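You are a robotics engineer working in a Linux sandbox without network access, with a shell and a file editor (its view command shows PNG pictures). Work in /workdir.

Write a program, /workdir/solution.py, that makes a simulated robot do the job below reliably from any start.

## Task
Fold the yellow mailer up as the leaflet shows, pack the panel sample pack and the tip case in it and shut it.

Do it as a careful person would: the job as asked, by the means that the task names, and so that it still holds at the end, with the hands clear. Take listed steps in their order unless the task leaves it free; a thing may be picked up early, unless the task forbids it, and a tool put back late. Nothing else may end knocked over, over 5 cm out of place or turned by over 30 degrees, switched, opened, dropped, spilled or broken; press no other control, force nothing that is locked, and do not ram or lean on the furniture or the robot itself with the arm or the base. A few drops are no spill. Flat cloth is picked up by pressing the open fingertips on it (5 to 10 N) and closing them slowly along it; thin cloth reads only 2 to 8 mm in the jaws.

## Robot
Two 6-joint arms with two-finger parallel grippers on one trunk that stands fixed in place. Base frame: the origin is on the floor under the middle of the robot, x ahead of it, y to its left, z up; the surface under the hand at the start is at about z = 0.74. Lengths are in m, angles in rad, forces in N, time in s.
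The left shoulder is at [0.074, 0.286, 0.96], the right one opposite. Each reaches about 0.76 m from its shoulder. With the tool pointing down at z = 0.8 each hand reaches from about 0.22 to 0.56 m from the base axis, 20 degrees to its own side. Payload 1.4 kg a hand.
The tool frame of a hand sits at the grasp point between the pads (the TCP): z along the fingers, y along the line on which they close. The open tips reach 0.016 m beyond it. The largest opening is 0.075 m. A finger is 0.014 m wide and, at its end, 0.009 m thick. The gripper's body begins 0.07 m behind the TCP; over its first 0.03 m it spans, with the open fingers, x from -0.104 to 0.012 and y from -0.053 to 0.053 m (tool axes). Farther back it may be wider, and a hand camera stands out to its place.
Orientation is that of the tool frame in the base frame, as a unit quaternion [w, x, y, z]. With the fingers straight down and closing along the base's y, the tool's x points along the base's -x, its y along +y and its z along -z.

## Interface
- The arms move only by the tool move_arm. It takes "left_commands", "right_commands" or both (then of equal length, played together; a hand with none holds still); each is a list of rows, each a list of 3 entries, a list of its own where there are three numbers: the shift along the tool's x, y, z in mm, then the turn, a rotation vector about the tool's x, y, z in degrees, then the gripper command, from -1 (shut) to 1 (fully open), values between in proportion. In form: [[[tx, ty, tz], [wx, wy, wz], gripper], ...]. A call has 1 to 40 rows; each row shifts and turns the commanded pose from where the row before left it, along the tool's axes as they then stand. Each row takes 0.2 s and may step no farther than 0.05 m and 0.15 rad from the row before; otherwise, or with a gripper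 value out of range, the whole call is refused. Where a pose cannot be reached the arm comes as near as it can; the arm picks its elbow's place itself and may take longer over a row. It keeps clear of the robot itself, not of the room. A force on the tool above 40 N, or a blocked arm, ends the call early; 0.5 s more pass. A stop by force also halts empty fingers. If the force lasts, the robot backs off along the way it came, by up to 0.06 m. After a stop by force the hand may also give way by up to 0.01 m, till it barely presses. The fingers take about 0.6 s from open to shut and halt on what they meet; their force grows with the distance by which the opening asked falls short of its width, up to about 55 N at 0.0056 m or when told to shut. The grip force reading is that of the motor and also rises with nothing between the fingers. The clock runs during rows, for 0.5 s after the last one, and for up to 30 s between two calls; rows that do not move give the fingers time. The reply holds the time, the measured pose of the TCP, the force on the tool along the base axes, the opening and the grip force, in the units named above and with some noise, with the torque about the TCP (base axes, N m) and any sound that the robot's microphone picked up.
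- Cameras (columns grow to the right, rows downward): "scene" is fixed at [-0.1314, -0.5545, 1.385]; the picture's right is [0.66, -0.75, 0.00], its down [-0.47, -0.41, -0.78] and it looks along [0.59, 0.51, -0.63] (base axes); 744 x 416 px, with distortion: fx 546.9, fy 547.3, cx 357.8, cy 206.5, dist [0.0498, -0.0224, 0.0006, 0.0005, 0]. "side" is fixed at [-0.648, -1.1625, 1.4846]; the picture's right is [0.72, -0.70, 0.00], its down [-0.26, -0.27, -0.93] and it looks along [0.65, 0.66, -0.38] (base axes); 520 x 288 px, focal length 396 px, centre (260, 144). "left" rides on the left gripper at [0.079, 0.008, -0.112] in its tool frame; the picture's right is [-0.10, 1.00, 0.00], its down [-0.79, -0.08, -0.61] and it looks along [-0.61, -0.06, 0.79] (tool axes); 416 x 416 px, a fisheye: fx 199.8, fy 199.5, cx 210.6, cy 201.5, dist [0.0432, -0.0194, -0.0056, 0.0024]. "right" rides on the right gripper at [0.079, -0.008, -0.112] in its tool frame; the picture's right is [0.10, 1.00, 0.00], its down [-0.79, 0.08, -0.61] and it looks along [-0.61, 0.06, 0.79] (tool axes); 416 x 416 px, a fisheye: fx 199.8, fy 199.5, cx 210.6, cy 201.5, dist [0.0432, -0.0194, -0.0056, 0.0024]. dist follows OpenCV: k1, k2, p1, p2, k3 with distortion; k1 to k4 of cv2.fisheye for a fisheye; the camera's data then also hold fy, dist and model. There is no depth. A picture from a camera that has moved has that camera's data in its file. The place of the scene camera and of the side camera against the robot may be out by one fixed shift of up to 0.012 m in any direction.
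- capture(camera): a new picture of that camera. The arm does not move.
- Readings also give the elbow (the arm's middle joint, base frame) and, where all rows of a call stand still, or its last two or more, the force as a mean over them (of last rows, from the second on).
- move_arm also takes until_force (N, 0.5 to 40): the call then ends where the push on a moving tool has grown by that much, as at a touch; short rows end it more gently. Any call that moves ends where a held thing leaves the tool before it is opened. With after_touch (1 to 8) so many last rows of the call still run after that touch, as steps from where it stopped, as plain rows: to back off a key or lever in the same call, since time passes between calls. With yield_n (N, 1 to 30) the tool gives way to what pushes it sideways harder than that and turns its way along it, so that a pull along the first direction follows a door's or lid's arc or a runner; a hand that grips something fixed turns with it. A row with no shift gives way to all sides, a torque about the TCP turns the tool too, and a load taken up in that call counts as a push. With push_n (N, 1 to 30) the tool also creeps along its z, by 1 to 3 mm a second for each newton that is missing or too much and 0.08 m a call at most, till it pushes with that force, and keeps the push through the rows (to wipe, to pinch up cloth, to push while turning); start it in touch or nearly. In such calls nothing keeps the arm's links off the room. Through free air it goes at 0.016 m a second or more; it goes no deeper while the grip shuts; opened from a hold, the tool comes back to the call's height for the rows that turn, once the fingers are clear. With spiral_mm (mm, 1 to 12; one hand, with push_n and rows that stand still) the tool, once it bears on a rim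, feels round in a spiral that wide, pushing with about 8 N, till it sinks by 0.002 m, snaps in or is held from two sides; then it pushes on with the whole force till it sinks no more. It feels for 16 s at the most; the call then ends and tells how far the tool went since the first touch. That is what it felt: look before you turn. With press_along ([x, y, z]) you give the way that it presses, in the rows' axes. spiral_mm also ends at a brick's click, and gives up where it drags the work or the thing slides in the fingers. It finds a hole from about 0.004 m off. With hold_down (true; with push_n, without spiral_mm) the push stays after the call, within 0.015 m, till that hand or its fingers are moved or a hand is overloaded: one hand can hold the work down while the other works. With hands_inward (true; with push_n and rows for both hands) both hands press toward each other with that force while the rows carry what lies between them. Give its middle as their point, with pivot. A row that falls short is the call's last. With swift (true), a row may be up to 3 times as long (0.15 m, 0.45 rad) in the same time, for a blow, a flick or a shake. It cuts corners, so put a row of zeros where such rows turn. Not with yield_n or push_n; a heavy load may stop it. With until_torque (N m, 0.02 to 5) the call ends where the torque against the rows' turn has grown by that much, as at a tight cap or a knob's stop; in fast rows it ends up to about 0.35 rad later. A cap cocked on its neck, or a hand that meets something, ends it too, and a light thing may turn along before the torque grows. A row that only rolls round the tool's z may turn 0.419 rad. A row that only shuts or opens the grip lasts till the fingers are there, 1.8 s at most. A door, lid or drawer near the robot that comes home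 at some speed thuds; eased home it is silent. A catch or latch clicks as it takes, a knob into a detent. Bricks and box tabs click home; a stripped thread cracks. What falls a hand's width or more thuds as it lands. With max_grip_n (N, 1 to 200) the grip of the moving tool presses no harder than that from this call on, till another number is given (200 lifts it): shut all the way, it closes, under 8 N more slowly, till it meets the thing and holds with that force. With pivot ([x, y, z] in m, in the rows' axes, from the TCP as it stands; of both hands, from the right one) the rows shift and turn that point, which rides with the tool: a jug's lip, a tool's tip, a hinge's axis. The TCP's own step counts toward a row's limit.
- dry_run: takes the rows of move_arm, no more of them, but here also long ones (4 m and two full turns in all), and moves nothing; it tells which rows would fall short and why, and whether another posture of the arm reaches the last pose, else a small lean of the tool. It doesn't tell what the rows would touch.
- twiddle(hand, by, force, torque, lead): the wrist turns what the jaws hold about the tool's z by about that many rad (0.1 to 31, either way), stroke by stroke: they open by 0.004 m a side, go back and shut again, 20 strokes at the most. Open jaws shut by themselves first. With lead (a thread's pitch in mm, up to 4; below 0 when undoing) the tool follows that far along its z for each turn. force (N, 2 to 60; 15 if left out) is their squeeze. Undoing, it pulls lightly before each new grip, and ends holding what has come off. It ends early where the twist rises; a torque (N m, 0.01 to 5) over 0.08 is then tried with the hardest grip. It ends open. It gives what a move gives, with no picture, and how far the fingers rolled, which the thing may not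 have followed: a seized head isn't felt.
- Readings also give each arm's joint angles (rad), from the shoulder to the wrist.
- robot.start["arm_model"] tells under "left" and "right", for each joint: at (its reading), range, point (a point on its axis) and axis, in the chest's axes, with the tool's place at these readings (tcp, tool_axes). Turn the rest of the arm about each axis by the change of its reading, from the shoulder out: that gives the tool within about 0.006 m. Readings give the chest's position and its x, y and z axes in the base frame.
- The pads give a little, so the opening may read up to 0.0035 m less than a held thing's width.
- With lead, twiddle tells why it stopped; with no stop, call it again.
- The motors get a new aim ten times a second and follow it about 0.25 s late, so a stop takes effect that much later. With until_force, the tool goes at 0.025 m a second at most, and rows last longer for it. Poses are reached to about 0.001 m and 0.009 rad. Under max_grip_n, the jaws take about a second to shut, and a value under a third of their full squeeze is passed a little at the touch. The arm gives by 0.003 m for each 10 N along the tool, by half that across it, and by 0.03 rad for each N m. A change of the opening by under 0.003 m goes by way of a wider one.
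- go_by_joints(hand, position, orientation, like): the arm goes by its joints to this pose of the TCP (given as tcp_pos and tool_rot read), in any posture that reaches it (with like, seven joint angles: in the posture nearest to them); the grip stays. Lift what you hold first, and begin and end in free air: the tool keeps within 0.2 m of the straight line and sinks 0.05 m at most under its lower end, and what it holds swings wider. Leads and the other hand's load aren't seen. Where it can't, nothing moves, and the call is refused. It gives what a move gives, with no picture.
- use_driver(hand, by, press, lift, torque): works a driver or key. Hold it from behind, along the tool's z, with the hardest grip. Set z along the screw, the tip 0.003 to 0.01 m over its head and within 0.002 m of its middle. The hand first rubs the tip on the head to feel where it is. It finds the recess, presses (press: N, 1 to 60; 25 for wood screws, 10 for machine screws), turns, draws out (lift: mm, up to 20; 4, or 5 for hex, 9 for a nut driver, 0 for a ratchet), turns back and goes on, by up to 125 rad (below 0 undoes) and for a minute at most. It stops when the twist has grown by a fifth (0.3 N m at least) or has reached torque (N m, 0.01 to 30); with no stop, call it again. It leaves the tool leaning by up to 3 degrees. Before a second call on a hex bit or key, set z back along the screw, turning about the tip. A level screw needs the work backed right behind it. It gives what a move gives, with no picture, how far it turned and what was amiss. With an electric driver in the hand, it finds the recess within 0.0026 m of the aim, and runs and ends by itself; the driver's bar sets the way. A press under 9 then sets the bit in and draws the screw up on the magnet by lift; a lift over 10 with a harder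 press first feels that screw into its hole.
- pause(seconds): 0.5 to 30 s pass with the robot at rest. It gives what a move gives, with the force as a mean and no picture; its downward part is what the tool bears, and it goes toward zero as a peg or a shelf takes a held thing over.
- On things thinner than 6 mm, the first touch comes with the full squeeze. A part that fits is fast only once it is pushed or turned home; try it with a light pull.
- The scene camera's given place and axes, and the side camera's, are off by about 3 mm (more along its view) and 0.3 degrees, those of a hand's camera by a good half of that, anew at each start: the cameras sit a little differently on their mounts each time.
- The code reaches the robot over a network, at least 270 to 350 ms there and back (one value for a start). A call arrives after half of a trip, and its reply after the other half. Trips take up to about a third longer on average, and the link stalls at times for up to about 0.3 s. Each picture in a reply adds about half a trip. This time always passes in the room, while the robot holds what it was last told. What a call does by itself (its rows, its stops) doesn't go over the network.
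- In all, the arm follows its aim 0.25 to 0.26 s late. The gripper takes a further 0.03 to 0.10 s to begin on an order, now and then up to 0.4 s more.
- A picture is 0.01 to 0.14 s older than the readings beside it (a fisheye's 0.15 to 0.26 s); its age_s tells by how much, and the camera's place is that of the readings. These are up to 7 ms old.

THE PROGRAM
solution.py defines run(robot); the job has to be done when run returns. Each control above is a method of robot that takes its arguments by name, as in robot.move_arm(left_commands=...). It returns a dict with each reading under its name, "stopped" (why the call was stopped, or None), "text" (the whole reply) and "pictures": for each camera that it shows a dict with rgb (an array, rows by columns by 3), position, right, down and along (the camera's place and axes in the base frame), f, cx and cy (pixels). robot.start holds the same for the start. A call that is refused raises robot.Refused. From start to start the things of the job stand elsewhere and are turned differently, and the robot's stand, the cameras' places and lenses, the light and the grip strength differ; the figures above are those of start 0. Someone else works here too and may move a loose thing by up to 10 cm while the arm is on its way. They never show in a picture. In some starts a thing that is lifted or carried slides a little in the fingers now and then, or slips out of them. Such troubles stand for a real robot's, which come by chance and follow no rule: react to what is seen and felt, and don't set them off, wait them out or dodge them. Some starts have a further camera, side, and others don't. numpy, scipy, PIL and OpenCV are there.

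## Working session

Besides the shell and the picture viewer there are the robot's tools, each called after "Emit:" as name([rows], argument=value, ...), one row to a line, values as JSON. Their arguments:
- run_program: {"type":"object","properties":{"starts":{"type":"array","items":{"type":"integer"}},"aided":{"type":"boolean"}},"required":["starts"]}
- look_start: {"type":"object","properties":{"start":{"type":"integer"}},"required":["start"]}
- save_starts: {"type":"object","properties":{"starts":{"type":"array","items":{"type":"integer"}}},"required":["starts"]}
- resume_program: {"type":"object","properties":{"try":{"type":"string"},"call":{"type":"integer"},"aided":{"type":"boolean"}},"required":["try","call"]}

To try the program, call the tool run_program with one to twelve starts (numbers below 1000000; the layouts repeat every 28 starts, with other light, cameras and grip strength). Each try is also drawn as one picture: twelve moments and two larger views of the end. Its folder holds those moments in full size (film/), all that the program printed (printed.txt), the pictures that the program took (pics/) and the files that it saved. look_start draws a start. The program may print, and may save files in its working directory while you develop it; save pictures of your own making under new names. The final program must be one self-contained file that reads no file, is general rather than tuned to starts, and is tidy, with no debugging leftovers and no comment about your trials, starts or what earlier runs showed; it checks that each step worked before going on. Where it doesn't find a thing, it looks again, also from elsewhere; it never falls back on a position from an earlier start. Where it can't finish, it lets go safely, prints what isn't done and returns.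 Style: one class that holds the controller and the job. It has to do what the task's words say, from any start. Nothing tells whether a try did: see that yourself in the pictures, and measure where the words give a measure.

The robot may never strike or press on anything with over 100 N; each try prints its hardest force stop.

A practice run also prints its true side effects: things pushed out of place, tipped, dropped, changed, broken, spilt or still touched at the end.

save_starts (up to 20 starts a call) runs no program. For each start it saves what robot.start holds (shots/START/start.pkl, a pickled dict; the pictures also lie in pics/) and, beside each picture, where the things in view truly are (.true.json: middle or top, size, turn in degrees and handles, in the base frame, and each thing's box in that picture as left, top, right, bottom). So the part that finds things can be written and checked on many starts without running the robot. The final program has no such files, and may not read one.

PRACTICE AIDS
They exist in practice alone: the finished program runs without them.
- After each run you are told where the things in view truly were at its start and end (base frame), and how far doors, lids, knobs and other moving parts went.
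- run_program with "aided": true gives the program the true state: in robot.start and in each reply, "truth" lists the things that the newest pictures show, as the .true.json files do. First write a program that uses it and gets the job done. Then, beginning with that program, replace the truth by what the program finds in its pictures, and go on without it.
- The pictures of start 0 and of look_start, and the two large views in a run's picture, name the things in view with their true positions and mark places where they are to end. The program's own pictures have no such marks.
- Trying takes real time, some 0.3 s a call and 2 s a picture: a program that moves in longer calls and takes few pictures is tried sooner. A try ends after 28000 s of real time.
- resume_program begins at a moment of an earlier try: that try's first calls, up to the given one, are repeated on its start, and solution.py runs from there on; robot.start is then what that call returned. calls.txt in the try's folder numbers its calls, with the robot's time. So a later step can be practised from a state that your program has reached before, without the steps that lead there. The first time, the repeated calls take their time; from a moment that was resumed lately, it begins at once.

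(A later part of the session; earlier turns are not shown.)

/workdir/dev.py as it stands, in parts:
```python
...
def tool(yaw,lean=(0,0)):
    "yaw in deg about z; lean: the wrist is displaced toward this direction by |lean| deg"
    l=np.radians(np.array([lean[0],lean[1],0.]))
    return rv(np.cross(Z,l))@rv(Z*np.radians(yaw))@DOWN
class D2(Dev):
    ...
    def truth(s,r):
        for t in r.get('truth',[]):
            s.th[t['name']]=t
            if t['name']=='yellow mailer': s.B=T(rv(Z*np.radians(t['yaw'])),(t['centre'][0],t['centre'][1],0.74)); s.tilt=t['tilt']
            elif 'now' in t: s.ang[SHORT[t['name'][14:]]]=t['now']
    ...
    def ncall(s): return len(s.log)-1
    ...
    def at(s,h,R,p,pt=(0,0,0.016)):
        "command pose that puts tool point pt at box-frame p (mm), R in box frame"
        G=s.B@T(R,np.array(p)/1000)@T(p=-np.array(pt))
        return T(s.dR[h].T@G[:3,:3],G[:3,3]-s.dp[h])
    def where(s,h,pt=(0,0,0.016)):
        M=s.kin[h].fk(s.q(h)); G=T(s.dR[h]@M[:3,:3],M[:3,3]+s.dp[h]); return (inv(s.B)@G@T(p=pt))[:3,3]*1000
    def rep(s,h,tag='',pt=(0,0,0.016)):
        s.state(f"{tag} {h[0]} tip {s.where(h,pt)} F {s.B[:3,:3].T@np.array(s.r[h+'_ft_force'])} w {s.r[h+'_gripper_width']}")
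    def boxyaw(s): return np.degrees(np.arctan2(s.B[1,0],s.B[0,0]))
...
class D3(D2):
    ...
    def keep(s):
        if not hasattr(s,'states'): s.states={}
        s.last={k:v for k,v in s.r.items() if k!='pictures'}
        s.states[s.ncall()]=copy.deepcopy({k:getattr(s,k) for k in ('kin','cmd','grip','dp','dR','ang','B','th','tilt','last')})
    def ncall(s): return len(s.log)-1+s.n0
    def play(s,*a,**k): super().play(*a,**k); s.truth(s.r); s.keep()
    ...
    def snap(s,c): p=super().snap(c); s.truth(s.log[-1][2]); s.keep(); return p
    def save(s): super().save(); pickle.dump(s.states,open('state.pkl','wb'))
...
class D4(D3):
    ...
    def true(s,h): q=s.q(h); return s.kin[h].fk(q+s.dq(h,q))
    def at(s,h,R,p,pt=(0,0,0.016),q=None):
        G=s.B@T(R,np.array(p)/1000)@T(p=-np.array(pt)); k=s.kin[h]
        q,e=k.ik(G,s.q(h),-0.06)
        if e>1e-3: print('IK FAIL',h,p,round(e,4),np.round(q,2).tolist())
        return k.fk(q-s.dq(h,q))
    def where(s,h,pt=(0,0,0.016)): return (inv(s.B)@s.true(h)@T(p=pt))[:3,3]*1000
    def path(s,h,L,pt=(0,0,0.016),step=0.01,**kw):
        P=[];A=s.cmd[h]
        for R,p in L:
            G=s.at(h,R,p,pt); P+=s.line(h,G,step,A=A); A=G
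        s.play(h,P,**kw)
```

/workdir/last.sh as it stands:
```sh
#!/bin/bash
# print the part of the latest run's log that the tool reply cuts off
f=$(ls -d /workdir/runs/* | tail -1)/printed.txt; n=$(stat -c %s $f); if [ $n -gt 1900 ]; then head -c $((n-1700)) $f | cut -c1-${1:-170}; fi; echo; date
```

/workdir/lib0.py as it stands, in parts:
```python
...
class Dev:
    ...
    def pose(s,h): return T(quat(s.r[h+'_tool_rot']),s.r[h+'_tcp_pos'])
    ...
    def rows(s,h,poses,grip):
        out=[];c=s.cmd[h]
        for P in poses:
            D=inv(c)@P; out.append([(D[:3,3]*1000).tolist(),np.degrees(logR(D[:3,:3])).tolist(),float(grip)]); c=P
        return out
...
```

View /workdir/start0/pics/000_scene.png

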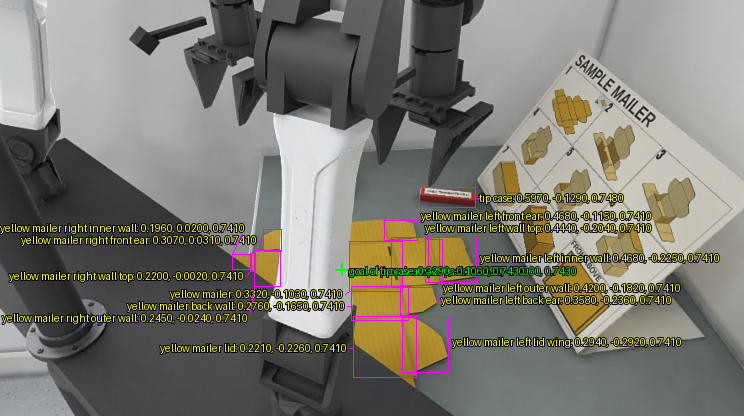

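```bash
cd /workdir; ls runs/012_start6 runs/009_start6 runs/009_start6/pics; cat runs/009_start6/printed.txt | cut -c1-200; cat shots/6/pics/000_scene.true.json | head -c 5000
```

```text
runs/009_start6:
calls.txt
film
film.png
log.pkl
pics
printed.txt
solution.py
state.pkl

runs/009_start6/pics:
016_right.json
016_right.png
024_right.json
024_right.png
035_right.json
035_right.png
042_right.json
042_right.png
053_right.json
053_right.png
061_right.json
061_right.png

runs/012_start6:
calls.txt
film
film.png
log.pkl
pics
printed.txt
solution.py
state.pkl
STOP stopped in row 7 (right hand): the force on the tool changed by as muc
pad0 down r tip [218.2   0.8  -0.1] F [-1.3  0.3  2.4] w 0.0752 #8 box [323. -22.] -117 tilt 0 
pad0 in r tip [213.8   1.1  -0.4] F [ 1.9 -0.9  2. ] w 0.0752 #9 box [323. -22.] -117 tilt 0 
pad0 in r tip [210.6   0.6  -0. ] F [ 3.  -0.   2.5] w 0.0752 #10 box [323. -22.] -117 tilt 0 
pad0 in r tip [208.8   0.2  -0.4] F [ 3.4 -1.   2.2] w 0.0752 #11 box [323. -22.] -117 tilt 0 
pad0 in r tip [207.9  -0.4  -0. ] F [ 4.6 -1.   1.2] w 0.0752 #12 box [323. -22.] -117 tilt 0 
pad0 up r tip [208.    0.8   2.1] F [-0.7  2.8 -1.9] w 0.0752 #14 box [324. -19.] -118 tilt 0 Row=0.8
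pad0 up r tip [208.8  -0.2   4.5] F [ 3.7 -2.7  0.3] w 0.0752 #15 box [325. -18.] -118 tilt 0 Row=1.8
pad0 up r tip [207.9  -0.5   6. ] F [ 2.7 -0.4 -1.1] w 0.0752 #16 box [325. -18.] -118 tilt 0 Row=2.2 Rtop=0.8
pad0 up r tip [208.1  -0.2   8.7] F [ 2.1 -0.5 -2. ] w 0.0752 #17 box [325. -17.] -118 tilt 0 Row=2.9 Rtop=1.4 Riw=1.1
pad0 up r tip [201.5   1.2  19.1] F [ 0.6 -0.3 -2.1] w 0.0752 #18 box [326. -17.] -118 tilt 0 Rtop=0.9 Riw=1.0
 #19 box [326. -17.] -118 tilt 0 Rtop=0.9 Riw=1.0
released #20 box [326. -17.] -118 tilt 0 Rtop=0.9 Riw=1.0
STOP stopped in row 7 (right hand): the force on the tool changed by as muc
pad12 down r tip [218.7  -0.    1.1] F [ 1.7 -1.6  3.1] w 0.0752 #23 box [326. -17.] -118 tilt 0 Rtop=0.9 Riw=1.0
pad12 in r tip [212.9   1.    1. ] F [3.3 0.5 7.2] w 0.0752 #24 box [326. -17.] -118 tilt 0 Rtop=0.9 Riw=1.0
pad12 in r tip [212.5   0.6   1.1] F [-0.5  3.5  1.6] w 0.0752 #25 box [326. -17.] -118 tilt 0 Rtop=0.9 Riw=1.0
pad12 in r tip [209.5   4.8   1.3] F [ 2.9 -0.5  0.8] w 0.0752 #26 box [326. -16.] -119 tilt 0 Rtop=0.8 Riw=0.9
pad12 in r tip [208.5   3.6   0.9] F [5.  2.9 9.7] w 0.0752 #27 box [326. -16.] -119 tilt 0 Rtop=0.8 Riw=0.9
pad12 up r tip [208.4   1.3   2.1] F [ 0.5  0.7 -1.5] w 0.0752 #29 box [327. -14.] -119 tilt 0 Rtop=0.6 Riw=0.7
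pad12 up r tip [208.5   3.7   4.1] F [ 1.7  0.1 -1.6] w 0.0752 #30 box [328. -12.] -120 tilt 0 Row=1.6 Rtop=0.7 Riw=0.7
pad12 up r tip [208.7   1.    5.9] F [-0.5  1.1 -2. ] w 0.0752 #31 box [329.  -9.] -120 tilt 0 Row=2.2 Rtop=0.8 Riw=0.8
pad12 up r tip [208.4   4.2  10.1] F [ 1.8  1.7 -2.5] w 0.0752 #32 box [329.  -7.] -121 tilt 0 Row=3.5 Rtop=1.6 Lfe=0.7 Riw=1.3
pad12 up r tip [207.5   1.7  19.6] F [ 2.   0.4 -1.6] w 0.0752 #33 box [330.  -4.] -121 tilt 0 Row=6.3 Rtop=3.5 Lfe=0.9 Riw=3.0
 #34 box [330.  -4.] -121 tilt 0 Row=6.3 Rtop=3.5 Lfe=0.9 Riw=3.0
released #35 box [330.  -4.] -121 tilt 0 Rtop=0.7 Lfe=0.9 Riw=0.8
flat down r tip [216.7  -1.1   8.8] F [0.1 0.6 1. ] w 0.0001 #38 box [330.  -4.] -121 tilt 0 Rtop=0.6 Lfe=0.9 Riw=0.8
flat in r tip [210.9   0.3   8.2] F [-1.3  0.5 -1.1] w 0.0001 #39 box [330.  -4.] -121 tilt 0 Rtop=0.6 Lfe=0.9 Riw=0.8
flat in r tip [207.4   0.2   8.2] F [ 2.2 -0.4  1.6] w 0.0001 #40 box [330.  -4.] -121 tilt 0 Rtop=0.6 Lfe=0.9 Riw=0.8
flat in r tip [202.9   0.9   8.7] F [ 2.6 -0.4  1.3] w 0.0001 #41 box [330.  -4.] -121 tilt 0 Rtop=0.6 Lfe=0.9 Riw=0.8
flat in r tip [198.7   0.5   8.3] F [ 2.6 -1.1  1.5] w 0.0001 #42 box [330.  -4.] -121 tilt 0 Rtop=0.6 Lfe=0.9 Riw=0.8
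flat up r tip [200.1   0.3   9.5] F [-0.6  0.2 -3.1] w 0.0001 #44 box [330.  -4.] -121 tilt 0 Rtop=0.6 Lfe=0.9 Riw=0.8
flat up r tip [199.5   0.5  10.8] F [-0.2 -0.7 -1.6] w 0.0001 #45 box [330.  -4.] -121 tilt 0 Rtop=0.6 Lfe=0.9 Riw=0.8
flat up r tip [199.7  -0.4  12.5] F [ 0.3  2.  -2.2] w 0.0001 #46 box [330.  -4.] -121 tilt 0 Rtop=0.6 Lfe=0.9 Riw=0.8
flat up r tip [199.   -0.7  16.8] F [ 1.1  1.1 -2.1] w 0.0001 #47 box [330.  -4.] -121 tilt 0 Rtop=0.6 Lfe=0.9 Riw=0.8
flat up r tip [197.6  -0.2  27.3] F [ 1.5  0.3 -0.3] w 0.0001 #48 box [330.  -4.] -121 tilt 0 Rtop=0.6 Lfe=0.9 Riw=0.8
 #49 box [330.  -4.] -121 tilt 0 Rtop=0.6 Lfe=0.9 Riw=0.8
released #50 box [330.  -4.] -121 tilt 0 Rtop=0.6 Lfe=0.9 Riw=0.8
{"time_s": 0.0, "things": [{"name": "yellow mailer", "centre": [0.323, -0.022, 0.741], "size": [0.176, 0.108, 0.003], "yaw": -117.0, "tilt": 0, "foot_top_z": [0.74, 0.743], "box": [308, 238, 386, 331]}, {"name": "panel sample pack", "centre": [0.323, 0.189, 0.749], "size": [0.066, 0.044, 0.018], "yaw": 59.0, "tilt": 0, "foot_top_z": [0.74, 0.758], "box": [285, 177, 316, 211]}, {"name": "yellow mailer inside", "top": [0.327, -0.024, 0.743], "size": [0.132, 0.081], "yaw": -117.0}, {"name": "tip case", "centre": [0.482, 0.252, 0.748], "size": [0.104, 0.026, 0.017], "yaw": -38.0, "tilt": 0, "foot_top_z": [0.74, 0.757]}, {"name": "yellow mailer right front ear", "centre": [0.2, -0.081, 0.741], "handles": [[0.195, -0.099, 0.741]], "moves": "turns", "axis": [-0.89, 0.46, 0.0], "pivot": [0.209, -0.059, 0.741], "now": -0.0, "shut_open": [90.0, 0.0], "box": [267, 324, 306, 357]}, {"name": "yellow mailer front wall", "centre": [0.249, 0.016, 0.741], "moves": "turns", "axis": [0.46, 0.89, 0.0], "pivot": [0.275, 0.003, 0.741], "now": 0.0, "shut_open": [90.0, 0.0], "box": [267, 237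, 320, 327]}, {"name": "yellow mailer right outer wall", "centre": [0.269, -0.127, 0.741], "moves": "turns", "axis": [-0.89, 0.46, 0.0], "pivot": [0.283, -0.101, 0.741], "now": -0.0, "shut_open": [90.0, 0.0], "box": [303, 327, 385, 370]}, {"name": "yellow mailer right wall top", "centre": [0.254, -0.156, 0.741], "moves": "turns", "axis": [-0.89, 0.46, 0.0], "pivot": [0.256, -0.153, 0.741], "now": 0.0, "shut_open": [90.0, 0.0], "box": [305, 365, 381, 373]}, {"name": "yellow mailer left front ear", "centre": [0.3, 0.112, 0.741], "handles": [[0.312, 0.126, 0.741]], "moves": "turns", "axis": [0.89, -0.46, 0.0], "pivot": [0.287, 0.092, 0.741], "now": -0.0, "shut_open": [90.0, 0.0], "box": [286, 216, 321, 239]}, {"name": "yellow mailer right back ear", "centre": [0.346, -0.156, 0.741], "handles": [[0.334, -0.171, 0.741]], "moves": "turns", "axis": [-0.89, 0.46, 0.0], "pivot": [0.359, -0.136, 0.741], "now": 0.0, "shut_open": [90.0, 0.0], "box": [386, 329, 424, 362]}, {"name": "yellow mailer back wall", "centre": [0.397, -0.061, 0.741], "moves": "turns", "axis": [-0.46, -0.89, 0.0], "pivot": [0.371, -0.047, 0.741], "now": -0.0, "shut_open": [90.0, 0.0], "box": [383, 241, 426, 332]}, {"name": "yellow mailer right inner wall", "centre": [0.239, -0.185, 0.741], "handles": [[0.229, -0.204, 0.741]], "moves": "turns", "axis": [-0.89, 0.46, 0.0], "pivot": [0.252, -0.159, 0.741], "now": 0.0, "shut_open": [90.0, 0.0], "box": [302, 370, 381, 416]}, {"name": "yellow mailer left wall top", "centre": [0.392, 0.112, 0.741], "moves": "turns", "axis": [0.89, -0.46, 0.0], "pivot": [0.391, 0.109, 0.741], "now": 0.0, "shut_open": [90.0, 0.0], "box": [325, 210, 384, 215]}, {"name": "yellow mailer left inner wall", "centre": [0.407, 0.141, 0.741], "handles": [[0.417, 0.159, 0.741]], "moves": "turns",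 "axis": [0.89, -0.46, 0.0], "pivot": [0.394, 0.115, 0.741], "now": 0.0, "shut_open": [90.0, 0.0], "box": [325, 188, 384, 212]}, {"name": "yellow mailer left outer wall", "centre": [0.377, 0.083, 0.741], "moves": "turns", "axis": [0.89, -0.46, 0.0], "pivot": [0.364, 0.056, 0.741], "now": -0.0, "shut_open": [90.0, 0.0], "box": [319, 212, 386, 240]}, {"name": "yellow mailer left back ear", "centre": [0.446, 0.037, 0.741], "handles": [[0.451, 0.055, 0.741]], "moves": "turns", "axis": [0.89, -0.46, 0.0], "pivot": [0.437, 0.015, 0.741], "now": 0.0, "shut_open": [90.0, 0.0], "box": [387, 220, 419, 243]}]}
```

```bash
cd /workdir; cat > solution.py <<'E'
import sys; sys.path.insert(0,'/workdir')
from dev import *
def run(robot):
  d=D4(robot); h='right'
  try:
    pt=(0,0.0375,0.016)
    R=lambda a:tool(90,(a,0))
    d.path(h,[(R(2.5),(140,0,60))],pt,step=0.04,grip=1); d.snap(h)
    d.path(h,[(R(2.5),(140,0,12))],pt,step=0.02); d.rep(h,'above',pt)
    d.path(h,[(R(2.5),(140,0,-5))],pt,step=0.003); d.rep(h,'down',pt); print(d.where(h,(0,-0.0375,0.016)),d.r[h+'_wrist_torque'])
    d.play(h,[d.cmd[h]]*8,grip=-1,max_grip_n=4); d.rep(h,'shut',pt); print(d.r[h+'_grasp_force'])
    for a in (-3,-10,-20,-30,-40,-50):
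      d.path(h,[(R(a),(140,0,-4+(-a)/10))],pt); d.rep(h,f'roll {a}',pt)
    d.snap(h); d.snap('scene')
    d.play(h,[d.cmd[h]]*5,grip=1); d.rep(h,'open',pt)
    d.path(h,[(R(-50),(150,0,15)),(R(-50),(150,0,60))],pt); d.rep(h,'up',pt)
    d.path(h,[(R(0),(140,0,90))],pt); d.snap(h); d.rep(h,'up',pt)
    d.r=robot.pause(seconds=10); d.log.append(('pause',)); d.rep(h,'later',pt)
  finally: d.save()
E
```

```text
(no output)
```

Emit:
run_program(starts=[6], aided=true)

```text
start 6: the program ran to its end; ended at 43 s after 18 calls; force stops 0; side effects: none; picture: runs/013_start6/film.png
truly, at the start (base frame, m): yellow mailer middle [0.323, -0.022, 0.741], turned -117.0 degrees; panel sample pack middle [0.323, 0.189, 0.749], turned 59.0 degrees; yellow mailer inside top [0.327, -0.024, 0.743], turned -117.0 degrees; tip case middle [0.482, 0.252, 0.748], turned -38.0 degrees; yellow mailer right front ear middle [0.2, -0.081, 0.741], turned to -0.0 degrees (shut 90.0, open 0.0); yellow mailer front wall middle [0.249, 0.016, 0.741], turned to 0.0 degrees (shut 90.0, open 0.0); yellow mailer right outer wall middle [0.269, -0.127, 0.741], turned to -0.0 degrees (shut 90.0, open 0.0); yellow mailer right wall top middle [0.254, -0.156, 0.741], turned to 0.0 degrees (shut 90.0, open 0.0); yellow mailer left front ear middle [0.3, 0.112, 0.741], turned to -0.0 degrees (shut 90.0, open 0.0); yellow mailer right back ear middle [0.346, -0.156, 0.741], turned to 0.0 degrees (shut 90.0, open 0.0); yellow mailer back wall middle [0.397, -0.061, 0.741], turned to -0.0 degrees (shut 90.0, open 0.0); yellow mailer right inner wall middle [0.239, -0.185, 0.741], turned to 0.0 degrees (shut 90.0, open 0.0); yellow mailer left wall top middle [0.392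, 0.112, 0.741], turned to 0.0 degrees (shut 90.0, open 0.0); yellow mailer left inner wall middle [0.407, 0.141, 0.741], turned to 0.0 degrees (shut 90.0, open 0.0); yellow mailer left outer wall middle [0.377, 0.083, 0.741], turned to -0.0 degrees (shut 90.0, open 0.0); yellow mailer left back ear middle [0.446, 0.037, 0.741], turned to 0.0 degrees (shut 90.0, open 0.0)
truly, at the end (base frame, m): yellow mailer middle [0.326, -0.018, 0.742], turned -118.0 degrees; panel sample pack middle [0.323, 0.189, 0.749], turned 59.0 degrees; yellow mailer inside top [0.329, -0.02, 0.743], turned -118.0 degrees; tip case middle [0.482, 0.252, 0.748], turned -38.0 degrees; yellow mailer right inner wall middle [0.239, -0.179, 0.743], turned to 0.7 degrees (shut 90.0, open 0.0); yellow mailer right wall top middle [0.254, -0.151, 0.742], turned to 1.1 degrees (shut 90.0, open 0.0); yellow mailer right outer wall middle [0.27, -0.122, 0.742], turned to -0.0 degrees (shut 90.0, open 0.0); yellow mailer right front ear middle [0.202, -0.075, 0.742], turned to 0.1 degrees (shut 90.0, open 0.0); yellow mailer right back ear middle [0.347, -0.153, 0.742], turned to 0.1 degrees (shut 90.0, open 0.0); brake disc middle [0.245, -0.315, 0.744], turned -90.0 degrees; brake nut middle [0.345, -0.28, 0.747], turned -90.0 degrees; yellow mailer right lid wing middle [0.425, -0.184, 0.742], turned to 0.0 degrees (shut 90.0, open 0.0); yellow mailer front wall middle [0.253, 0.021, 0.742], turned to 0.1 degrees (shut 90.0, open 0.0); yellow mailer back wall middle [0.4, -0.058, 0.742], turned to -0.0 degrees (shut 90.0, open 0.0); pressure washer middle [0.325, -0.36, 0.744], turned -90.0 degrees; feed gear middle [0.23, -0.38, 0.744], turned -90.0 degrees
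truly, parts that move: yellow mailer right front ear turns from 90 (shut) to 0 (open) degrees: -0 at the start, -0 to -0 on the way, -0 at the end; yellow mailer front wall turns from 90 (shut) to 0 (open) degrees: 0 at the start, 0 to 0 on the way, 0 at the end; yellow mailer right outer wall turns from 90 (shut) to 0 (open) degrees: -0 at the start, -0 to -0 on the way, -0 at the end; yellow mailer right wall top turns from 90 (shut) to 0 (open) degrees: 0 at the start, 0 to 0 on the way, 0 at the end; yellow mailer left front ear turns from 90 (shut) to 0 (open) degrees: -0 at the start, -0 to -0 on the way, -0 at the end; yellow mailer right back ear turns from 90 (shut) to 0 (open) degrees: 0 at the start, 0 to 0 on the way, 0 at the end; yellow mailer back wall turns from 90 (shut) to 0 (open) degrees: -0 at the start, -0 to -0 on the way, -0 at the end; yellow mailer right inner wall turns from 90 (shut) to 0 (open) degrees: 0 at the start, 0 to 0 on the way, 0 at the end
above r tip [139.3   1.3  11.8] F [ 0.8 -0.6  1.2] w 0.0752 #3 box [323. -22.] -117 tilt 0 
down r tip [139.8   0.2   2.3] F [ 0.2  0.1 13.4] w 0.0751 #4 box [323. -22.] -117 tilt 0 
[214.8   0.4  -0.7] [-0.47, 0.18, 0.04]
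shut r tip [140.4  -1.8   2. ] F [ 0.8  0.9 11.8] w 0.0619 #5 box [323. -23.] -117 tilt 0 
5.9
roll -3 r tip [144.1   0.9   2.2] F [ 1.5 -0.8  3.4] w 0.054 #6 box [324. -21.] -118 tilt 0 Rtop=2.1 Riw=4.3
roll -10 r tip [142.8  -1.3   3.4] F [ 0.5 -1.1  0. ] w 0.0431 #7 box [326. -18.] -118 tilt 0 Row=0.6 Rtop=0.8 Riw=0.8
roll -20 r tip [138.9  -1.4   4.2] F [ 3.2 -0.8  2.1] w 0.0237 #8 box [326. -18.] -118 tilt 0 Row=0.6 Rtop=0.8 Riw=0.8
roll -30 r tip [137.8  -0.8   4.5] F [ 2.6 -0.9  1.4] w 0.0 #9 box [326. -18.] -118 tilt 0 Row=0.6 Rtop=0.8 Riw=0.8
roll -40 r tip [137.1  -0.5   5.8] F [2.3 0.1 1.7] w 0.0 #10 box [326. -18.] -118 tilt 0 Row=0.6 Rtop=0.8 Riw=0.8
roll -50 r tip [137.2  -1.    6.5] F [ 4.3 -1.2  1.3] w 0.0 #11 box [326. -18.] -118 tilt 0 Row=0.6 Rtop=0.8 Riw=0.8
open r tip [138.9  -0.7   9.4] F [-4.6  2.1  2.9] w 0.0748 #14 box [326. -18.] -118 tilt 0 Rtop=1.1 Riw=0.7
SHORT row 5 (row 5: joint 4 at its end (1 is at the shoulder); short by 0.009 m and 0.0 rad)
up r tip [148.2  -0.6  37.3] F [-2.8  1.7 -1.8] w 0.0749 #15 box [326. -18.] -118 tilt 0 Rtop=1.1 Riw=0.7
up r tip [141.7   0.1  90.9] F [ 0.8 -0.9 -1.3] w 0.0749 #17 box [326. -18.] -118 tilt 0 Rtop=1.1 Riw=0.7
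later r tip [142.   -0.1  90.7] F [ 0.1 -0.2  0.4] w 0.0749 #18 box [326. -18.] -118 tilt 0 Rtop=1.1 Riw=0.7
```

```bash
cd /workdir; cat >> dev.py <<'E'
class D5(D4):
    def tip(s,h,sg,dy=0.): return (0,sg*(s.r[h+'_gripper_width']/2+dy),0.016)
    def lean(s,h): z=(inv(s.B)@s.true(h))[:3,2]; return np.degrees(np.arctan2(-z[:2],-z[2]))
    def rep2(s,h,tag=''):
        Rb=s.B[:3,:3].T
        s.state(f"{tag} +{s.where(h,s.tip(h,1))} -{s.where(h,s.tip(h,-1))} lean {s.lean(h)} F {Rb@np.array(s.r[h+'_ft_force'])} M {Rb@np.array(s.r[h+'_wrist_torque'])*10} g {s.r[h+'_grasp_force']}")
    def state(s,tag=''):
        s.truth(s.r); print(tag,'#%d'%s.ncall(),'B',np.round(s.B[:2,3]*1000).astype(int),round(s.boxyaw()),s.tilt or '',' '.join(f'{k}={v:.0f}' for k,v in s.ang.items() if abs(v)>=1.5))
    def pause(s,t): s.r=s.robot.pause(seconds=t); s.log.append(('pause',s.r)); s.truth(s.r); s.keep()
def G(w): return w/37.5-1
E
cat > solution.py <<'E'
import sys; sys.path.insert(0,'/workdir')
from dev import *
def run(robot):
  d=D5(robot); h='right'
  try:
    R=lambda a:tool(90,(a,0)); c=(0,0,0.016)
    d.path(h,[(R(4),(175,0,60))],c,step=0.04,grip=1); d.snap(h)
    d.path(h,[(R(4),(175,0,12))],c,step=0.02)
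    d.path(h,[(R(4),(175,0,-8))],c,step=0.003); d.rep2(h,'down')
    for a in (2.5,1,0):
      d.path(h,[(R(a),(175,0,-8))],c); d.rep2(h,f'lean {a}')
    d.play(h,[d.cmd[h]]*3,grip=G(68)); d.rep2(h,'shut')
    pt=(0,0.034+0.004,0.016); x=d.where(h,pt)[0]
    d.play(h,[d.cmd[h]]*5,grip=-1,max_grip_n=3); d.rep2(h,'shut')
    for a in (-3,-10,-20,-30,-40,-50):
      d.path(h,[(R(a),(x,0,-8))],pt); d.rep2(h,f'roll {a}')
    d.snap(h); d.snap('scene')
    d.play(h,[d.cmd[h]]*3,grip=1); d.rep2(h,'open')
    d.path(h,[(R(-50),(x,0,6)),(R(-50),(x-5,0,30))],pt); d.rep2(h,'up')
    d.path(h,[(R(-20),(120,0,90))],pt); d.snap(h); d.rep2(h,'up')
    d.pause(10); d.state('later')
  finally: d.save()
E
```

```text
(no output)
```

Emit:
run_program(starts=[6], aided=true)

```text
start 6: the program ran to its end; ended at 45 s after 22 calls; force stops 0; side effects: none; picture: runs/014_start6/film.png
truly, at the start (base frame, m): yellow mailer middle [0.323, -0.022, 0.741], turned -117.0 degrees; panel sample pack middle [0.323, 0.189, 0.749], turned 59.0 degrees; yellow mailer inside top [0.327, -0.024, 0.743], turned -117.0 degrees; tip case middle [0.482, 0.252, 0.748], turned -38.0 degrees; yellow mailer right front ear middle [0.2, -0.081, 0.741], turned to -0.0 degrees (shut 90.0, open 0.0); yellow mailer front wall middle [0.249, 0.016, 0.741], turned to 0.0 degrees (shut 90.0, open 0.0); yellow mailer right outer wall middle [0.269, -0.127, 0.741], turned to -0.0 degrees (shut 90.0, open 0.0); yellow mailer right wall top middle [0.254, -0.156, 0.741], turned to 0.0 degrees (shut 90.0, open 0.0); yellow mailer left front ear middle [0.3, 0.112, 0.741], turned to -0.0 degrees (shut 90.0, open 0.0); yellow mailer right back ear middle [0.346, -0.156, 0.741],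 turned to 0.0 degrees (shut 90.0, open 0.0); yellow mailer back wall middle [0.397, -0.061, 0.741], turned to -0.0 degrees (shut 90.0, open 0.0); yellow mailer right inner wall middle [0.239, -0.185, 0.741], turned to 0.0 degrees (shut 90.0, open 0.0); yellow mailer left wall top middle [0.392, 0.112, 0.741], turned to 0.0 degrees (shut 90.0, open 0.0); yellow mailer left inner wall middle [0.407, 0.141, 0.741], turned to 0.0 degrees (shut 90.0, open 0.0); yellow mailer left outer wall middle [0.377, 0.083, 0.741], turned to -0.0 degrees (shut 90.0, open 0.0); yellow mailer left back ear middle [0.446, 0.037, 0.741], turned to 0.0 degrees (shut 90.0, open 0.0)
truly, at the end (base frame, m): yellow mailer middle [0.323, -0.022, 0.742], turned -117.0 degrees; panel sample pack middle [0.323, 0.189, 0.749], turned 59.0 degrees; yellow mailer inside top [0.327, -0.024, 0.743], turned -117.0 degrees; tip case middle [0.482, 0.252, 0.748], turned -38.0 degrees; yellow mailer right wall top middle [0.253, -0.156, 0.742], turned to 0.6 degrees (shut 90.0, open 0.0); yellow mailer right inner wall middle [0.238, -0.185, 0.742], turned to 0.1 degrees (shut 90.0, open 0.0); yellow mailer right outer wall middle [0.269, -0.127, 0.741], turned to -0.0 degrees (shut 90.0, open 0.0); yellow mailer right back ear middle [0.346, -0.157, 0.742], turned to 0.0 degrees (shut 90.0, open 0.0); yellow mailer right front ear middle [0.2, -0.081, 0.742], turned to 0.0 degrees (shut 90.0, open 0.0); brake nut middle [0.345, -0.28, 0.747], turned -90.0 degrees; brake disc middle [0.245, -0.315, 0.744], turned -90.0 degrees; yellow mailer back wall middle [0.397, -0.061, 0.742], turned to 0.0 degrees (shut 90.0, open 0.0); yellow mailer front wall middle [0.249, 0.016, 0.742], turned to 0.0 degrees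 (shut 90.0, open 0.0); yellow mailer right lid wing middle [0.425, -0.186, 0.742], turned to 0.0 degrees (shut 90.0, open 0.0); driver card middle [0.435, -0.265, 0.76], turned -85.0 degrees; pressure washer middle [0.325, -0.36, 0.744], turned -90.0 degrees
truly, parts that move: yellow mailer right front ear turns from 90 (shut) to 0 (open) degrees: -0 at the start, -0 to -0 on the way, 0 at the end; yellow mailer front wall turns from 90 (shut) to 0 (open) degrees: 0 at the start, 0 to 0 on the way, 0 at the end; yellow mailer right outer wall turns from 90 (shut) to 0 (open) degrees: -0 at the start, -0.1 to -0 on the way, -0.1 at the end; yellow mailer right wall top turns from 90 (shut) to 0 (open) degrees: 0 at the start, 0 to 0.5 on the way, 0.5 at the end; yellow mailer left front ear turns from 90 (shut) to 0 (open) degrees: -0 at the start, -0 to -0 on the way, -0 at the end; yellow mailer right back ear turns from 90 (shut) to 0 (open) degrees: 0 at the start, 0 to 0 on the way, 0 at the end; yellow mailer back wall turns from 90 (shut) to 0 (open) degrees: -0 at the start, -0 to -0 on the way, 0 at the end; yellow mailer right inner wall turns from 90 (shut) to 0 (open) degrees: 0 at the start, 0 to 0.1 on the way, 0.1 at the end
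down +[138.2  -0.7   4.1] -[213.1  -0.5  -0.7] lean [ 3.7 -0. ] F [-0.1  1.4 19.4] M [ 1.3 -8.   1.1] g 0.1 #4 B [323 -22] -117  
lean 2.5 +[137.9  -0.8   2.5] -[213.   -0.4  -0.6] lean [2.4 0.2] F [ 0.6  3.  10.8] M [ 0.1 -4.3  0.4] g 0.1 #5 B [323 -22] -117  
lean 1 +[138.8  -1.7   1.2] -[213.3  -1.2   0.3] lean [0.7 0.3] F [ 5.4  2.1 12.4] M [ 0.4  5.7 -1.1] g 0.0 #6 B [323 -22] -117  
lean 0 +[138.3  -1.    1.3] -[212.8  -0.6   0.8] lean [0.4 0.1] F [ 4.7  2.  12. ] M [ 0.5  5.1 -0.6] g 0.0 #7 B [323 -22] -117  
shut +[139.8  -1.    1.5] -[209.4  -0.6   1.2] lean [0.2 0.3] F [ 2.4  2.4 13.1] M [ 0.3  4.  -1. ] g 9.7 #8 B [323 -22] -117  
shut +[153.2  -3.3   1.9] -[208.1  -2.2   2.8] lean [-0.9  0.4] F [ 3.4  2.3 14.7] M [0.6 3.8 0.2] g 4.5 #9 B [324 -22] -117  Riw=3
roll -3 +[153.5  -3.5   2.1] -[208.4  -2.5   6.1] lean [-4.2  0.2] F [ 5.2  2.1 12. ] M [-0.  4.  0.] g 4.0 #10 B [324 -22] -117  Riw=5
roll -10 +[153.1  -3.    3.1] -[206.6  -2.   13.7] lean [-11.2   0.5] F [3.8 0.  6.7] M [ 0.5  2.7 -0.1] g 3.3 #11 B [324 -22] -117  Rtop=5 Riw=8
STOP stopped in row 2 (right hand): the held thing left the tool; the comma
roll -20 +[158.2   0.3   6.8] -[200.3   1.6  22.8] lean [-20.8   0.4] F [ 1.2 -1.   0.3] M [ 0.4 -0.   0.1] g 0.1 #12 B [324 -21] -118  
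roll -30 +[158.3  -2.5   7.3] -[179.5  -2.6  19.6] lean [-30.1   0.4] F [1.7 0.5 3.7] M [-0.3  2.   0.1] g 0.1 #13 B [323 -22] -117  
roll -40 +[165.   -0.3  16.5] -[165.   -0.3  16.5] lean [-39.5   0.3] F [ 4.6 -1.5  2.3] M [-0.1  0.3  0.2] g 0.0 #14 B [323 -22] -117  
roll -50 +[160.3   0.   20.3] -[160.3   0.   20.3] lean [-49.3  -0.2] F [ 4.  -1.1  2.1] M [-0.2  1.   0.1] g 0.0 #15 B [323 -22] -117  
open +[149.5  -0.8   7.6] -[193.8   1.4  67.2] lean [-53.4  -0.5] F [-0.2  1.3  8.5] M [ 1.1  3.  -0.5] g 0.1 #18 B [323 -22] -117  
up +[133.9   2.4  26.5] -[182.6   2.6  83.4] lean [-49.5  -0.5] F [-4.4  2.2 -3.9] M [0.1 0.4 0. ] g 0.1 #19 B [323 -22] -117  
up +[123.8   0.7  90.2] -[193.9   0.6 116.4] lean [-20.5  -0.2] F [-3.7  1.8 -0.7] M [-0.5 -0.4 -0.3] g 0.1 #21 B [323 -22] -117  
later #22 B [323 -22] -117
```

```bash
cd /workdir; ./last.sh 200
```

```text
down +[138.2  -0.7   4.1] -[213.1  -0.5  -0.7] lean [ 3.7 -0. ] F [-0.1  1.4 19.4] M [ 1.3 -8.   1.1] g 0.1 #4 B [323 -22] -117  
lean 2.5 +[137.9  -0.8   2.5] -[213.   -0.4  -0.6] lean [2.4 0.2] F [ 0.6  3.  10.8] M [ 0.1 -4.3  0.4] g 0.1 #5 B [323 -22] -117  
lean 1 +[138.8  -1.7   1.2] -[213.3  -1.2   0.3] lean [0.7 0.3] F [ 5.4  2.1 12.4] M [ 0.4  5.7 -1.1] g 0.0 #6 B [323 -22] -117  
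lean 0 +[138.3

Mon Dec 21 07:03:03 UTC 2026
```

```bash
cd /workdir; cat >> dev.py <<'E'
def play2(s,h,L,**kw):
    "L: list of (pose, opening in mm)"
    for i in range(0,len(L),40):
        part=L[i:i+40]; rows=s.rows(h,[p for p,_ in part],0)
        for r,(_,w) in zip(rows,part): r[2]=float(np.clip(G(w),-1,1))
        s.r=s.robot.move_arm(**{h+'_commands':rows},**kw); s.cmd[h]=part[-1][0]; s.grip[h]=rows[-1][2]
        s.log.append(('move',h,s.cmd[h].copy(),s.r)); s.truth(s.r)
        for k,v in s.r.items():
            if 'out of reach' in k: print('SHORT',v); s.cmd[h]=s.pose(h)
        if s.r['stopped']: s.cmd[h]=s.pose(h); print('STOP',s.r['stopped'][:90]); s.keep(); break
        s.keep()
D5.play2=play2
E
cat > solution.py <<'E'
import sys; sys.path.insert(0,'/workdir')
from dev import *
def run(robot):
  d=D5(robot); h='right'
  try:
    R=lambda a:tool(90,(a,0)); c=(0,0,0.016)
    d.path(h,[(R(3),(174,0,60))],c,step=0.04,grip=1); d.snap(h)
    d.path(h,[(R(3),(174,0,12))],c,step=0.02)
    d.path(h,[(R(2),(174,0,-8))],c,step=0.003); d.rep2(h,'down')
    xc=174-37.5-9+2; a=150.5-xc; Lw=58.5
    def st(f,extra):
        r=np.radians(f); w=a*np.cos(r)+np.sqrt(Lw**2-(a*np.sin(r))**2)-9-extra
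        return d.at(h,R(1.4-f),(xc+extra,0,-8),(0,(w/2+9)/1000,0.016)),w
    d.play2(h,[st(f,e) for f,e in zip(np.linspace(0,1,5),np.linspace(-3,2,5))]); d.rep2(h,'shut')
    for f0,f1 in ((1,20),(20,35),(35,50)):
      d.play2(h,[st(f,2+f*.06) for f in np.linspace(f0,f1,11)[1:]]); d.rep2(h,f'roll {f1}')
    d.snap(h); d.snap('scene')
    d.play(h,[d.cmd[h]]*3,grip=1); d.rep2(h,'open')
    pt=(0,0.0465,0.016)
    d.path(h,[(R(-50),(xc,0,6)),(R(-50),(xc-15,0,30))],pt); d.rep2(h,'up')
    d.path(h,[(R(-20),(100,0,90))],pt); d.snap(h); d.rep2(h,'up')
    d.pause(10); d.state('later')
  finally: d.save()
E
```

```text
(no output)
```

Emit:
run_program(starts=[6], aided=true)

```text
start 6: the program ran to its end; ended at 37 s after 15 calls; force stops 0; side effects: none; picture: runs/015_start6/film.png
truly, at the start (base frame, m): yellow mailer middle [0.323, -0.022, 0.741], turned -117.0 degrees; panel sample pack middle [0.323, 0.189, 0.749], turned 59.0 degrees; yellow mailer inside top [0.327, -0.024, 0.743], turned -117.0 degrees; tip case middle [0.482, 0.252, 0.748], turned -38.0 degrees; yellow mailer right front ear middle [0.2, -0.081, 0.741], turned to -0.0 degrees (shut 90.0, open 0.0); yellow mailer front wall middle [0.249, 0.016, 0.741], turned to 0.0 degrees (shut 90.0, open 0.0); yellow mailer right outer wall middle [0.269, -0.127, 0.741], turned to -0.0 degrees (shut 90.0, open 0.0); yellow mailer right wall top middle [0.254, -0.156, 0.741], turned to 0.0 degrees (shut 90.0, open 0.0); yellow mailer left front ear middle [0.3, 0.112, 0.741], turned to -0.0 degrees (shut 90.0, open 0.0); yellow mailer right back ear middle [0.346, -0.156, 0.741], turned to 0.0 degrees (shut 90.0, open 0.0); yellow mailer back wall middle [0.397, -0.061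, 0.741], turned to -0.0 degrees (shut 90.0, open 0.0); yellow mailer right inner wall middle [0.239, -0.185, 0.741], turned to 0.0 degrees (shut 90.0, open 0.0); yellow mailer left wall top middle [0.392, 0.112, 0.741], turned to 0.0 degrees (shut 90.0, open 0.0); yellow mailer left inner wall middle [0.407, 0.141, 0.741], turned to 0.0 degrees (shut 90.0, open 0.0); yellow mailer left outer wall middle [0.377, 0.083, 0.741], turned to -0.0 degrees (shut 90.0, open 0.0); yellow mailer left back ear middle [0.446, 0.037, 0.741], turned to 0.0 degrees (shut 90.0, open 0.0)
truly, at the end (base frame, m): yellow mailer middle [0.321, -0.025, 0.742], turned -117.0 degrees; panel sample pack middle [0.323, 0.189, 0.749], turned 59.0 degrees; yellow mailer inside top [0.325, -0.026, 0.743], turned -117.0 degrees; tip case middle [0.482, 0.252, 0.748], turned -38.0 degrees; yellow mailer right wall top middle [0.252, -0.159, 0.742], turned to 0.4 degrees (shut 90.0, open 0.0); yellow mailer right outer wall middle [0.267, -0.13, 0.741], turned to -0.0 degrees (shut 90.0, open 0.0); yellow mailer right inner wall middle [0.238, -0.188, 0.742], turned to 0.4 degrees (shut 90.0, open 0.0); yellow mailer right front ear middle [0.199, -0.084, 0.742], turned to 0.0 degrees (shut 90.0, open 0.0); yellow mailer right back ear middle [0.345, -0.159, 0.742], turned to 0.0 degrees (shut 90.0, open 0.0); brake nut middle [0.345, -0.28, 0.747], turned -90.0 degrees; yellow mailer front wall middle [0.247, 0.013, 0.742], turned to 0.0 degrees (shut 90.0, open 0.0); yellow mailer back wall middle [0.396, -0.063, 0.742], turned to 0.0 degrees (shut 90.0, open 0.0); brake disc middle [0.245, -0.315, 0.744], turned -90.0 degrees; yellow mailer right lid wing middle [0.424, -0.188, 0.742], turned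 to 0.1 degrees (shut 90.0, open 0.0); driver card middle [0.435, -0.265, 0.76], turned -85.0 degrees; yellow mailer lid middle [0.468, -0.1, 0.742], turned to -0.0 degrees (shut 90.0, open 0.0)
truly, parts that move: yellow mailer right front ear turns from 90 (shut) to 0 (open) degrees: -0 at the start, -0 to -0 on the way, -0 at the end; yellow mailer front wall turns from 90 (shut) to 0 (open) degrees: 0 at the start, 0 to 0 on the way, 0 at the end; yellow mailer right outer wall turns from 90 (shut) to 0 (open) degrees: -0 at the start, -0 to -0 on the way, -0 at the end; yellow mailer right wall top turns from 90 (shut) to 0 (open) degrees: 0 at the start, 0 to 0 on the way, 0 at the end; yellow mailer left front ear turns from 90 (shut) to 0 (open) degrees: -0 at the start, -0 to -0 on the way, -0 at the end; yellow mailer right back ear turns from 90 (shut) to 0 (open) degrees: 0 at the start, 0 to 0 on the way, 0 at the end; yellow mailer back wall turns from 90 (shut) to 0 (open) degrees: -0 at the start, -0 to -0 on the way, 0 at the end; yellow mailer right inner wall turns from 90 (shut) to 0 (open) degrees: 0 at the start, 0 to 0 on the way, 0 at the end
down +[136.9  -0.7   2.4] -[211.9  -0.2  -0.7] lean [ 2.4 -0.1] F [ 1.   1.1 11.6] M [ 0.4 -4.2  0.7] g 0.1 #4 B [323 -22] -117  
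shut +[139.6   0.2   1.7] -[209.1   0.4  -0.2] lean [1.5 0.2] F [3.4 0.  9.8] M [ 0.6  3.8 -0.4] g 7.7 #5 B [323 -22] -117  
roll 20 +[140.9  -1.2   4.4] -[203.3  -0.8  24.3] lean [-17.8   0.1] F [2.5 1.2 7. ] M [ 0.   2.4 -0.5] g 0.1 #6 B [323 -23] -117  
roll 35 +[140.3   0.1   7.1] -[192.4   0.3  40.3] lean [-32.5   0.1] F [ 2.3 -0.1  5.3] M [0.3 1.5 0.1] g 0.1 #7 B [322 -24] -117  
roll 50 +[141.6   0.2   9.2] -[179.    0.5  50.5] lean [-47.8  -0.2] F [ 2.3 -0.1  3.1] M [-0.2  0.8 -0.6] g 0.0 #8 B [321 -24] -117  
open +[141.1  -0.9   8.4] -[189.4   0.1  65.1] lean [-49.6  -0.1] F [-3.8  2.7  6.5] M [ 1.1  2.7 -0.6] g 0.0 #11 B [321 -25] -117  
SHORT row 5 (row 5: joint 4 at its end (1 is at the shoulder); short by 0.005 m and 0.0 rad)
up +[130.2  -0.2  31.5] -[179.4  -0.1  88.2] lean [-49.1  -1. ] F [ 0.1  0.2 -0.6] M [-0.   0.4  0.4] g 0.1 #12 B [321 -25] -117  
up +[109.3  -1.   94.8] -[179.7  -1.6 120.7] lean [-20.2   0.1] F [-4.2  1.1 -1.4] M [ 0.  -0.3  0.1] g 0.1 #14 B [321 -25] -117  
later #15 B [321 -25] -117
```

```bash
cd /workdir; cat runs/015_start6/calls.txt | cut -c1-250; python -c "
import pickle
L=pickle.load(open('runs/015_start6/log.pkl','rb'))
for e in L[5:9]:
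    print(e[-1]['text'][:600]); print()
"
```

```text
1 2.0 s move_arm
2 2.4 s capture
3 4.1 s move_arm
4 6.4 s move_arm
5 8.7 s move_arm
6 12.1 s move_arm
7 15.1 s move_arm
8 18.5 s move_arm
9 18.9 s capture
10 19.6 s capture
11 21.5 s move_arm
12 23.5 s move_arm
13 25.6 s move_arm
14 26.0 s capture
15 37.0 s pause
t: 8.7
left_tcp_pos: [0.2848, 0.1736, 1.0235]
left_tool_rot: [0.0, 0.002, 1.0, -0.004]
left_ft_force: [-0.1, -0.1, -0.1]
left_wrist_torque: [0.0, -0.02, 0.01]
left_gripper_width: 0.0748
left_grasp_force: 0.0
left_joint angles: [0.436, 0.103, 0.0, 1.541, 1.494, 1.564, 0.429]
left_elbow: [0.0992, 0.2801, 1.2207]
right_tcp_pos: [0.2435, -0.1793, 0.757]
right_tool_rot: [0.001, 0.255, 0.967, 0.0]
right_ft_force: [-1.5, -3.0, 9.8]
right_wrist_torque: [0.31, -0.22, -0.04]
right_gripper_width: 0.0695
right_grasp_force: 7.7
right_joint angles: [0.422, 0.333, 0.0, 2.48, 0.326, 1.574, 0.939]
right_elbow:

t: 12.1
left_tcp_pos: [0.2849, 0.1737, 1.0235]
left_tool_rot: [0.0, 0.002, 1.0, -0.004]
left_ft_force: [0.5, 0.3, -0.8]
left_wrist_torque: [0.01, -0.01, 0.01]
left_gripper_width: 0.0748
left_grasp_force: 0.1
left_joint angles: [0.436, 0.103, 0.0, 1.541, 1.494, 1.564, 0.429]
left_elbow: [0.0992, 0.2801, 1.2207]
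right_tcp_pos: [0.2457, -0.1753, 0.771]
right_tool_rot: [-0.03, 0.25, 0.954, -0.165]
right_ft_force: [-0.1, -2.8, 7.0]
right_wrist_torque: [0.21, -0.11, -0.05]
right_gripper_width: 0.0655
right_grasp_force: 0.1
right_joint angles: [0.559, 0.508, 0.0, 2.162, 0.757, 1.751, 1.094]
right_elb

t: 15.1
left_tcp_pos: [0.2848, 0.1737, 1.0235]
left_tool_rot: [0.0, 0.002, 1.0, -0.004]
left_ft_force: [-1.7, -0.1, 0.2]
left_wrist_torque: [0.0, -0.03, -0.01]
left_gripper_width: 0.0748
left_grasp_force: 0.1
left_joint angles: [0.436, 0.103, 0.0, 1.541, 1.494, 1.564, 0.429]
left_elbow: [0.0992, 0.2801, 1.2207]
right_tcp_pos: [0.2513, -0.1669, 0.7794]
right_tool_rot: [-0.055, 0.24, 0.925, -0.288]
right_ft_force: [-1.1, -2.0, 5.3]
right_wrist_torque: [0.12, -0.1, 0.01]
right_gripper_width: 0.0618
right_grasp_force: 0.1
right_joint angles: [0.63, 0.71, 0.0, 1.883, 1.084, 1.841, 1.213]
right_elbo

t: 18.5
left_tcp_pos: [0.2849, 0.1737, 1.0235]
left_tool_rot: [0.0, 0.002, 1.0, -0.004]
left_ft_force: [-0.1, 0.4, -0.4]
left_wrist_torque: [0.01, -0.01, -0.02]
left_gripper_width: 0.0748
left_grasp_force: 0.0
left_joint angles: [0.436, 0.103, 0.0, 1.541, 1.494, 1.564, 0.429]
left_elbow: [0.0992, 0.2801, 1.2207]
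right_tcp_pos: [0.2534, -0.1579, 0.7849]
right_tool_rot: [-0.079, 0.224, 0.881, -0.409]
right_ft_force: [-1.1, -2.0, 3.1]
right_wrist_torque: [0.08, -0.02, -0.06]
right_gripper_width: 0.0557
right_grasp_force: 0.0
right_joint angles: [0.686, 0.956, 0.0, 1.578, 1.417, 1.902, 1.328]
righ
```

```bash
cd /workdir; cat > solution.py <<'E'
import sys; sys.path.insert(0,'/workdir')
from dev import *
def run(robot):
  d=D5(robot); h='right'
  try:
   for fmax,e0,rate in ((15,5,.1),(30,5,.1),(45,6,.1)):
    R=lambda a:tool(90,(a,0)); c=(0,0,0.016)
    d.path(h,[(R(3),(174,0,60))],c,step=0.04,grip=1); d.snap(h)
    d.path(h,[(R(3),(174,0,12))],c,step=0.02)
    d.path(h,[(R(1.5),(174,0,-8))],c,step=0.003); d.rep2(h,'down')
    xc=174-37.5-9+2; a=150.5-xc; Lw=58.5
    def st(f,extra):
        r=np.radians(f); w=a*np.cos(r)+np.sqrt(Lw**2-(a*np.sin(r))**2)-9-extra
        return d.at(h,R(1.4-f),(xc+extra,0,-9),(0,(w/2+9)/1000,0.016)),w
    d.play2(h,[st(f,e) for f,e in zip(np.linspace(0,.5,5),np.linspace(-2,e0,5))]+[st(f,e0+f*rate) for f in np.arange(1,fmax+.1,1.5)]); d.rep2(h,'roll')
    d.snap(h); d.snap('scene')
    d.play(h,[d.cmd[h]]*3,grip=1); d.rep2(h,'open')
    pt=(0,0.0465,0.016)
    d.path(h,[(R(-fmax),(xc,0,6)),(R(-fmax),(xc-15,0,20))],pt)
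    d.path(h,[(R(-10),(100,0,70))],pt); d.snap(h); d.state('up')
    if d.ang['Riw']+d.ang['Rtop']>4: 
      d.pause(10); d.state('later')
      d.path(h,[(R(0),(180,0,70))],(0,0,.016),grip=-1); d.path(h,[(R(0),(180,0,0))],(0,0,.016)); d.state('flatten');d.path(h,[(R(0),(180,0,50))],(0,0,.016)); d.state('flattened')
  finally: d.save()
E
```

```text
(no output)
```

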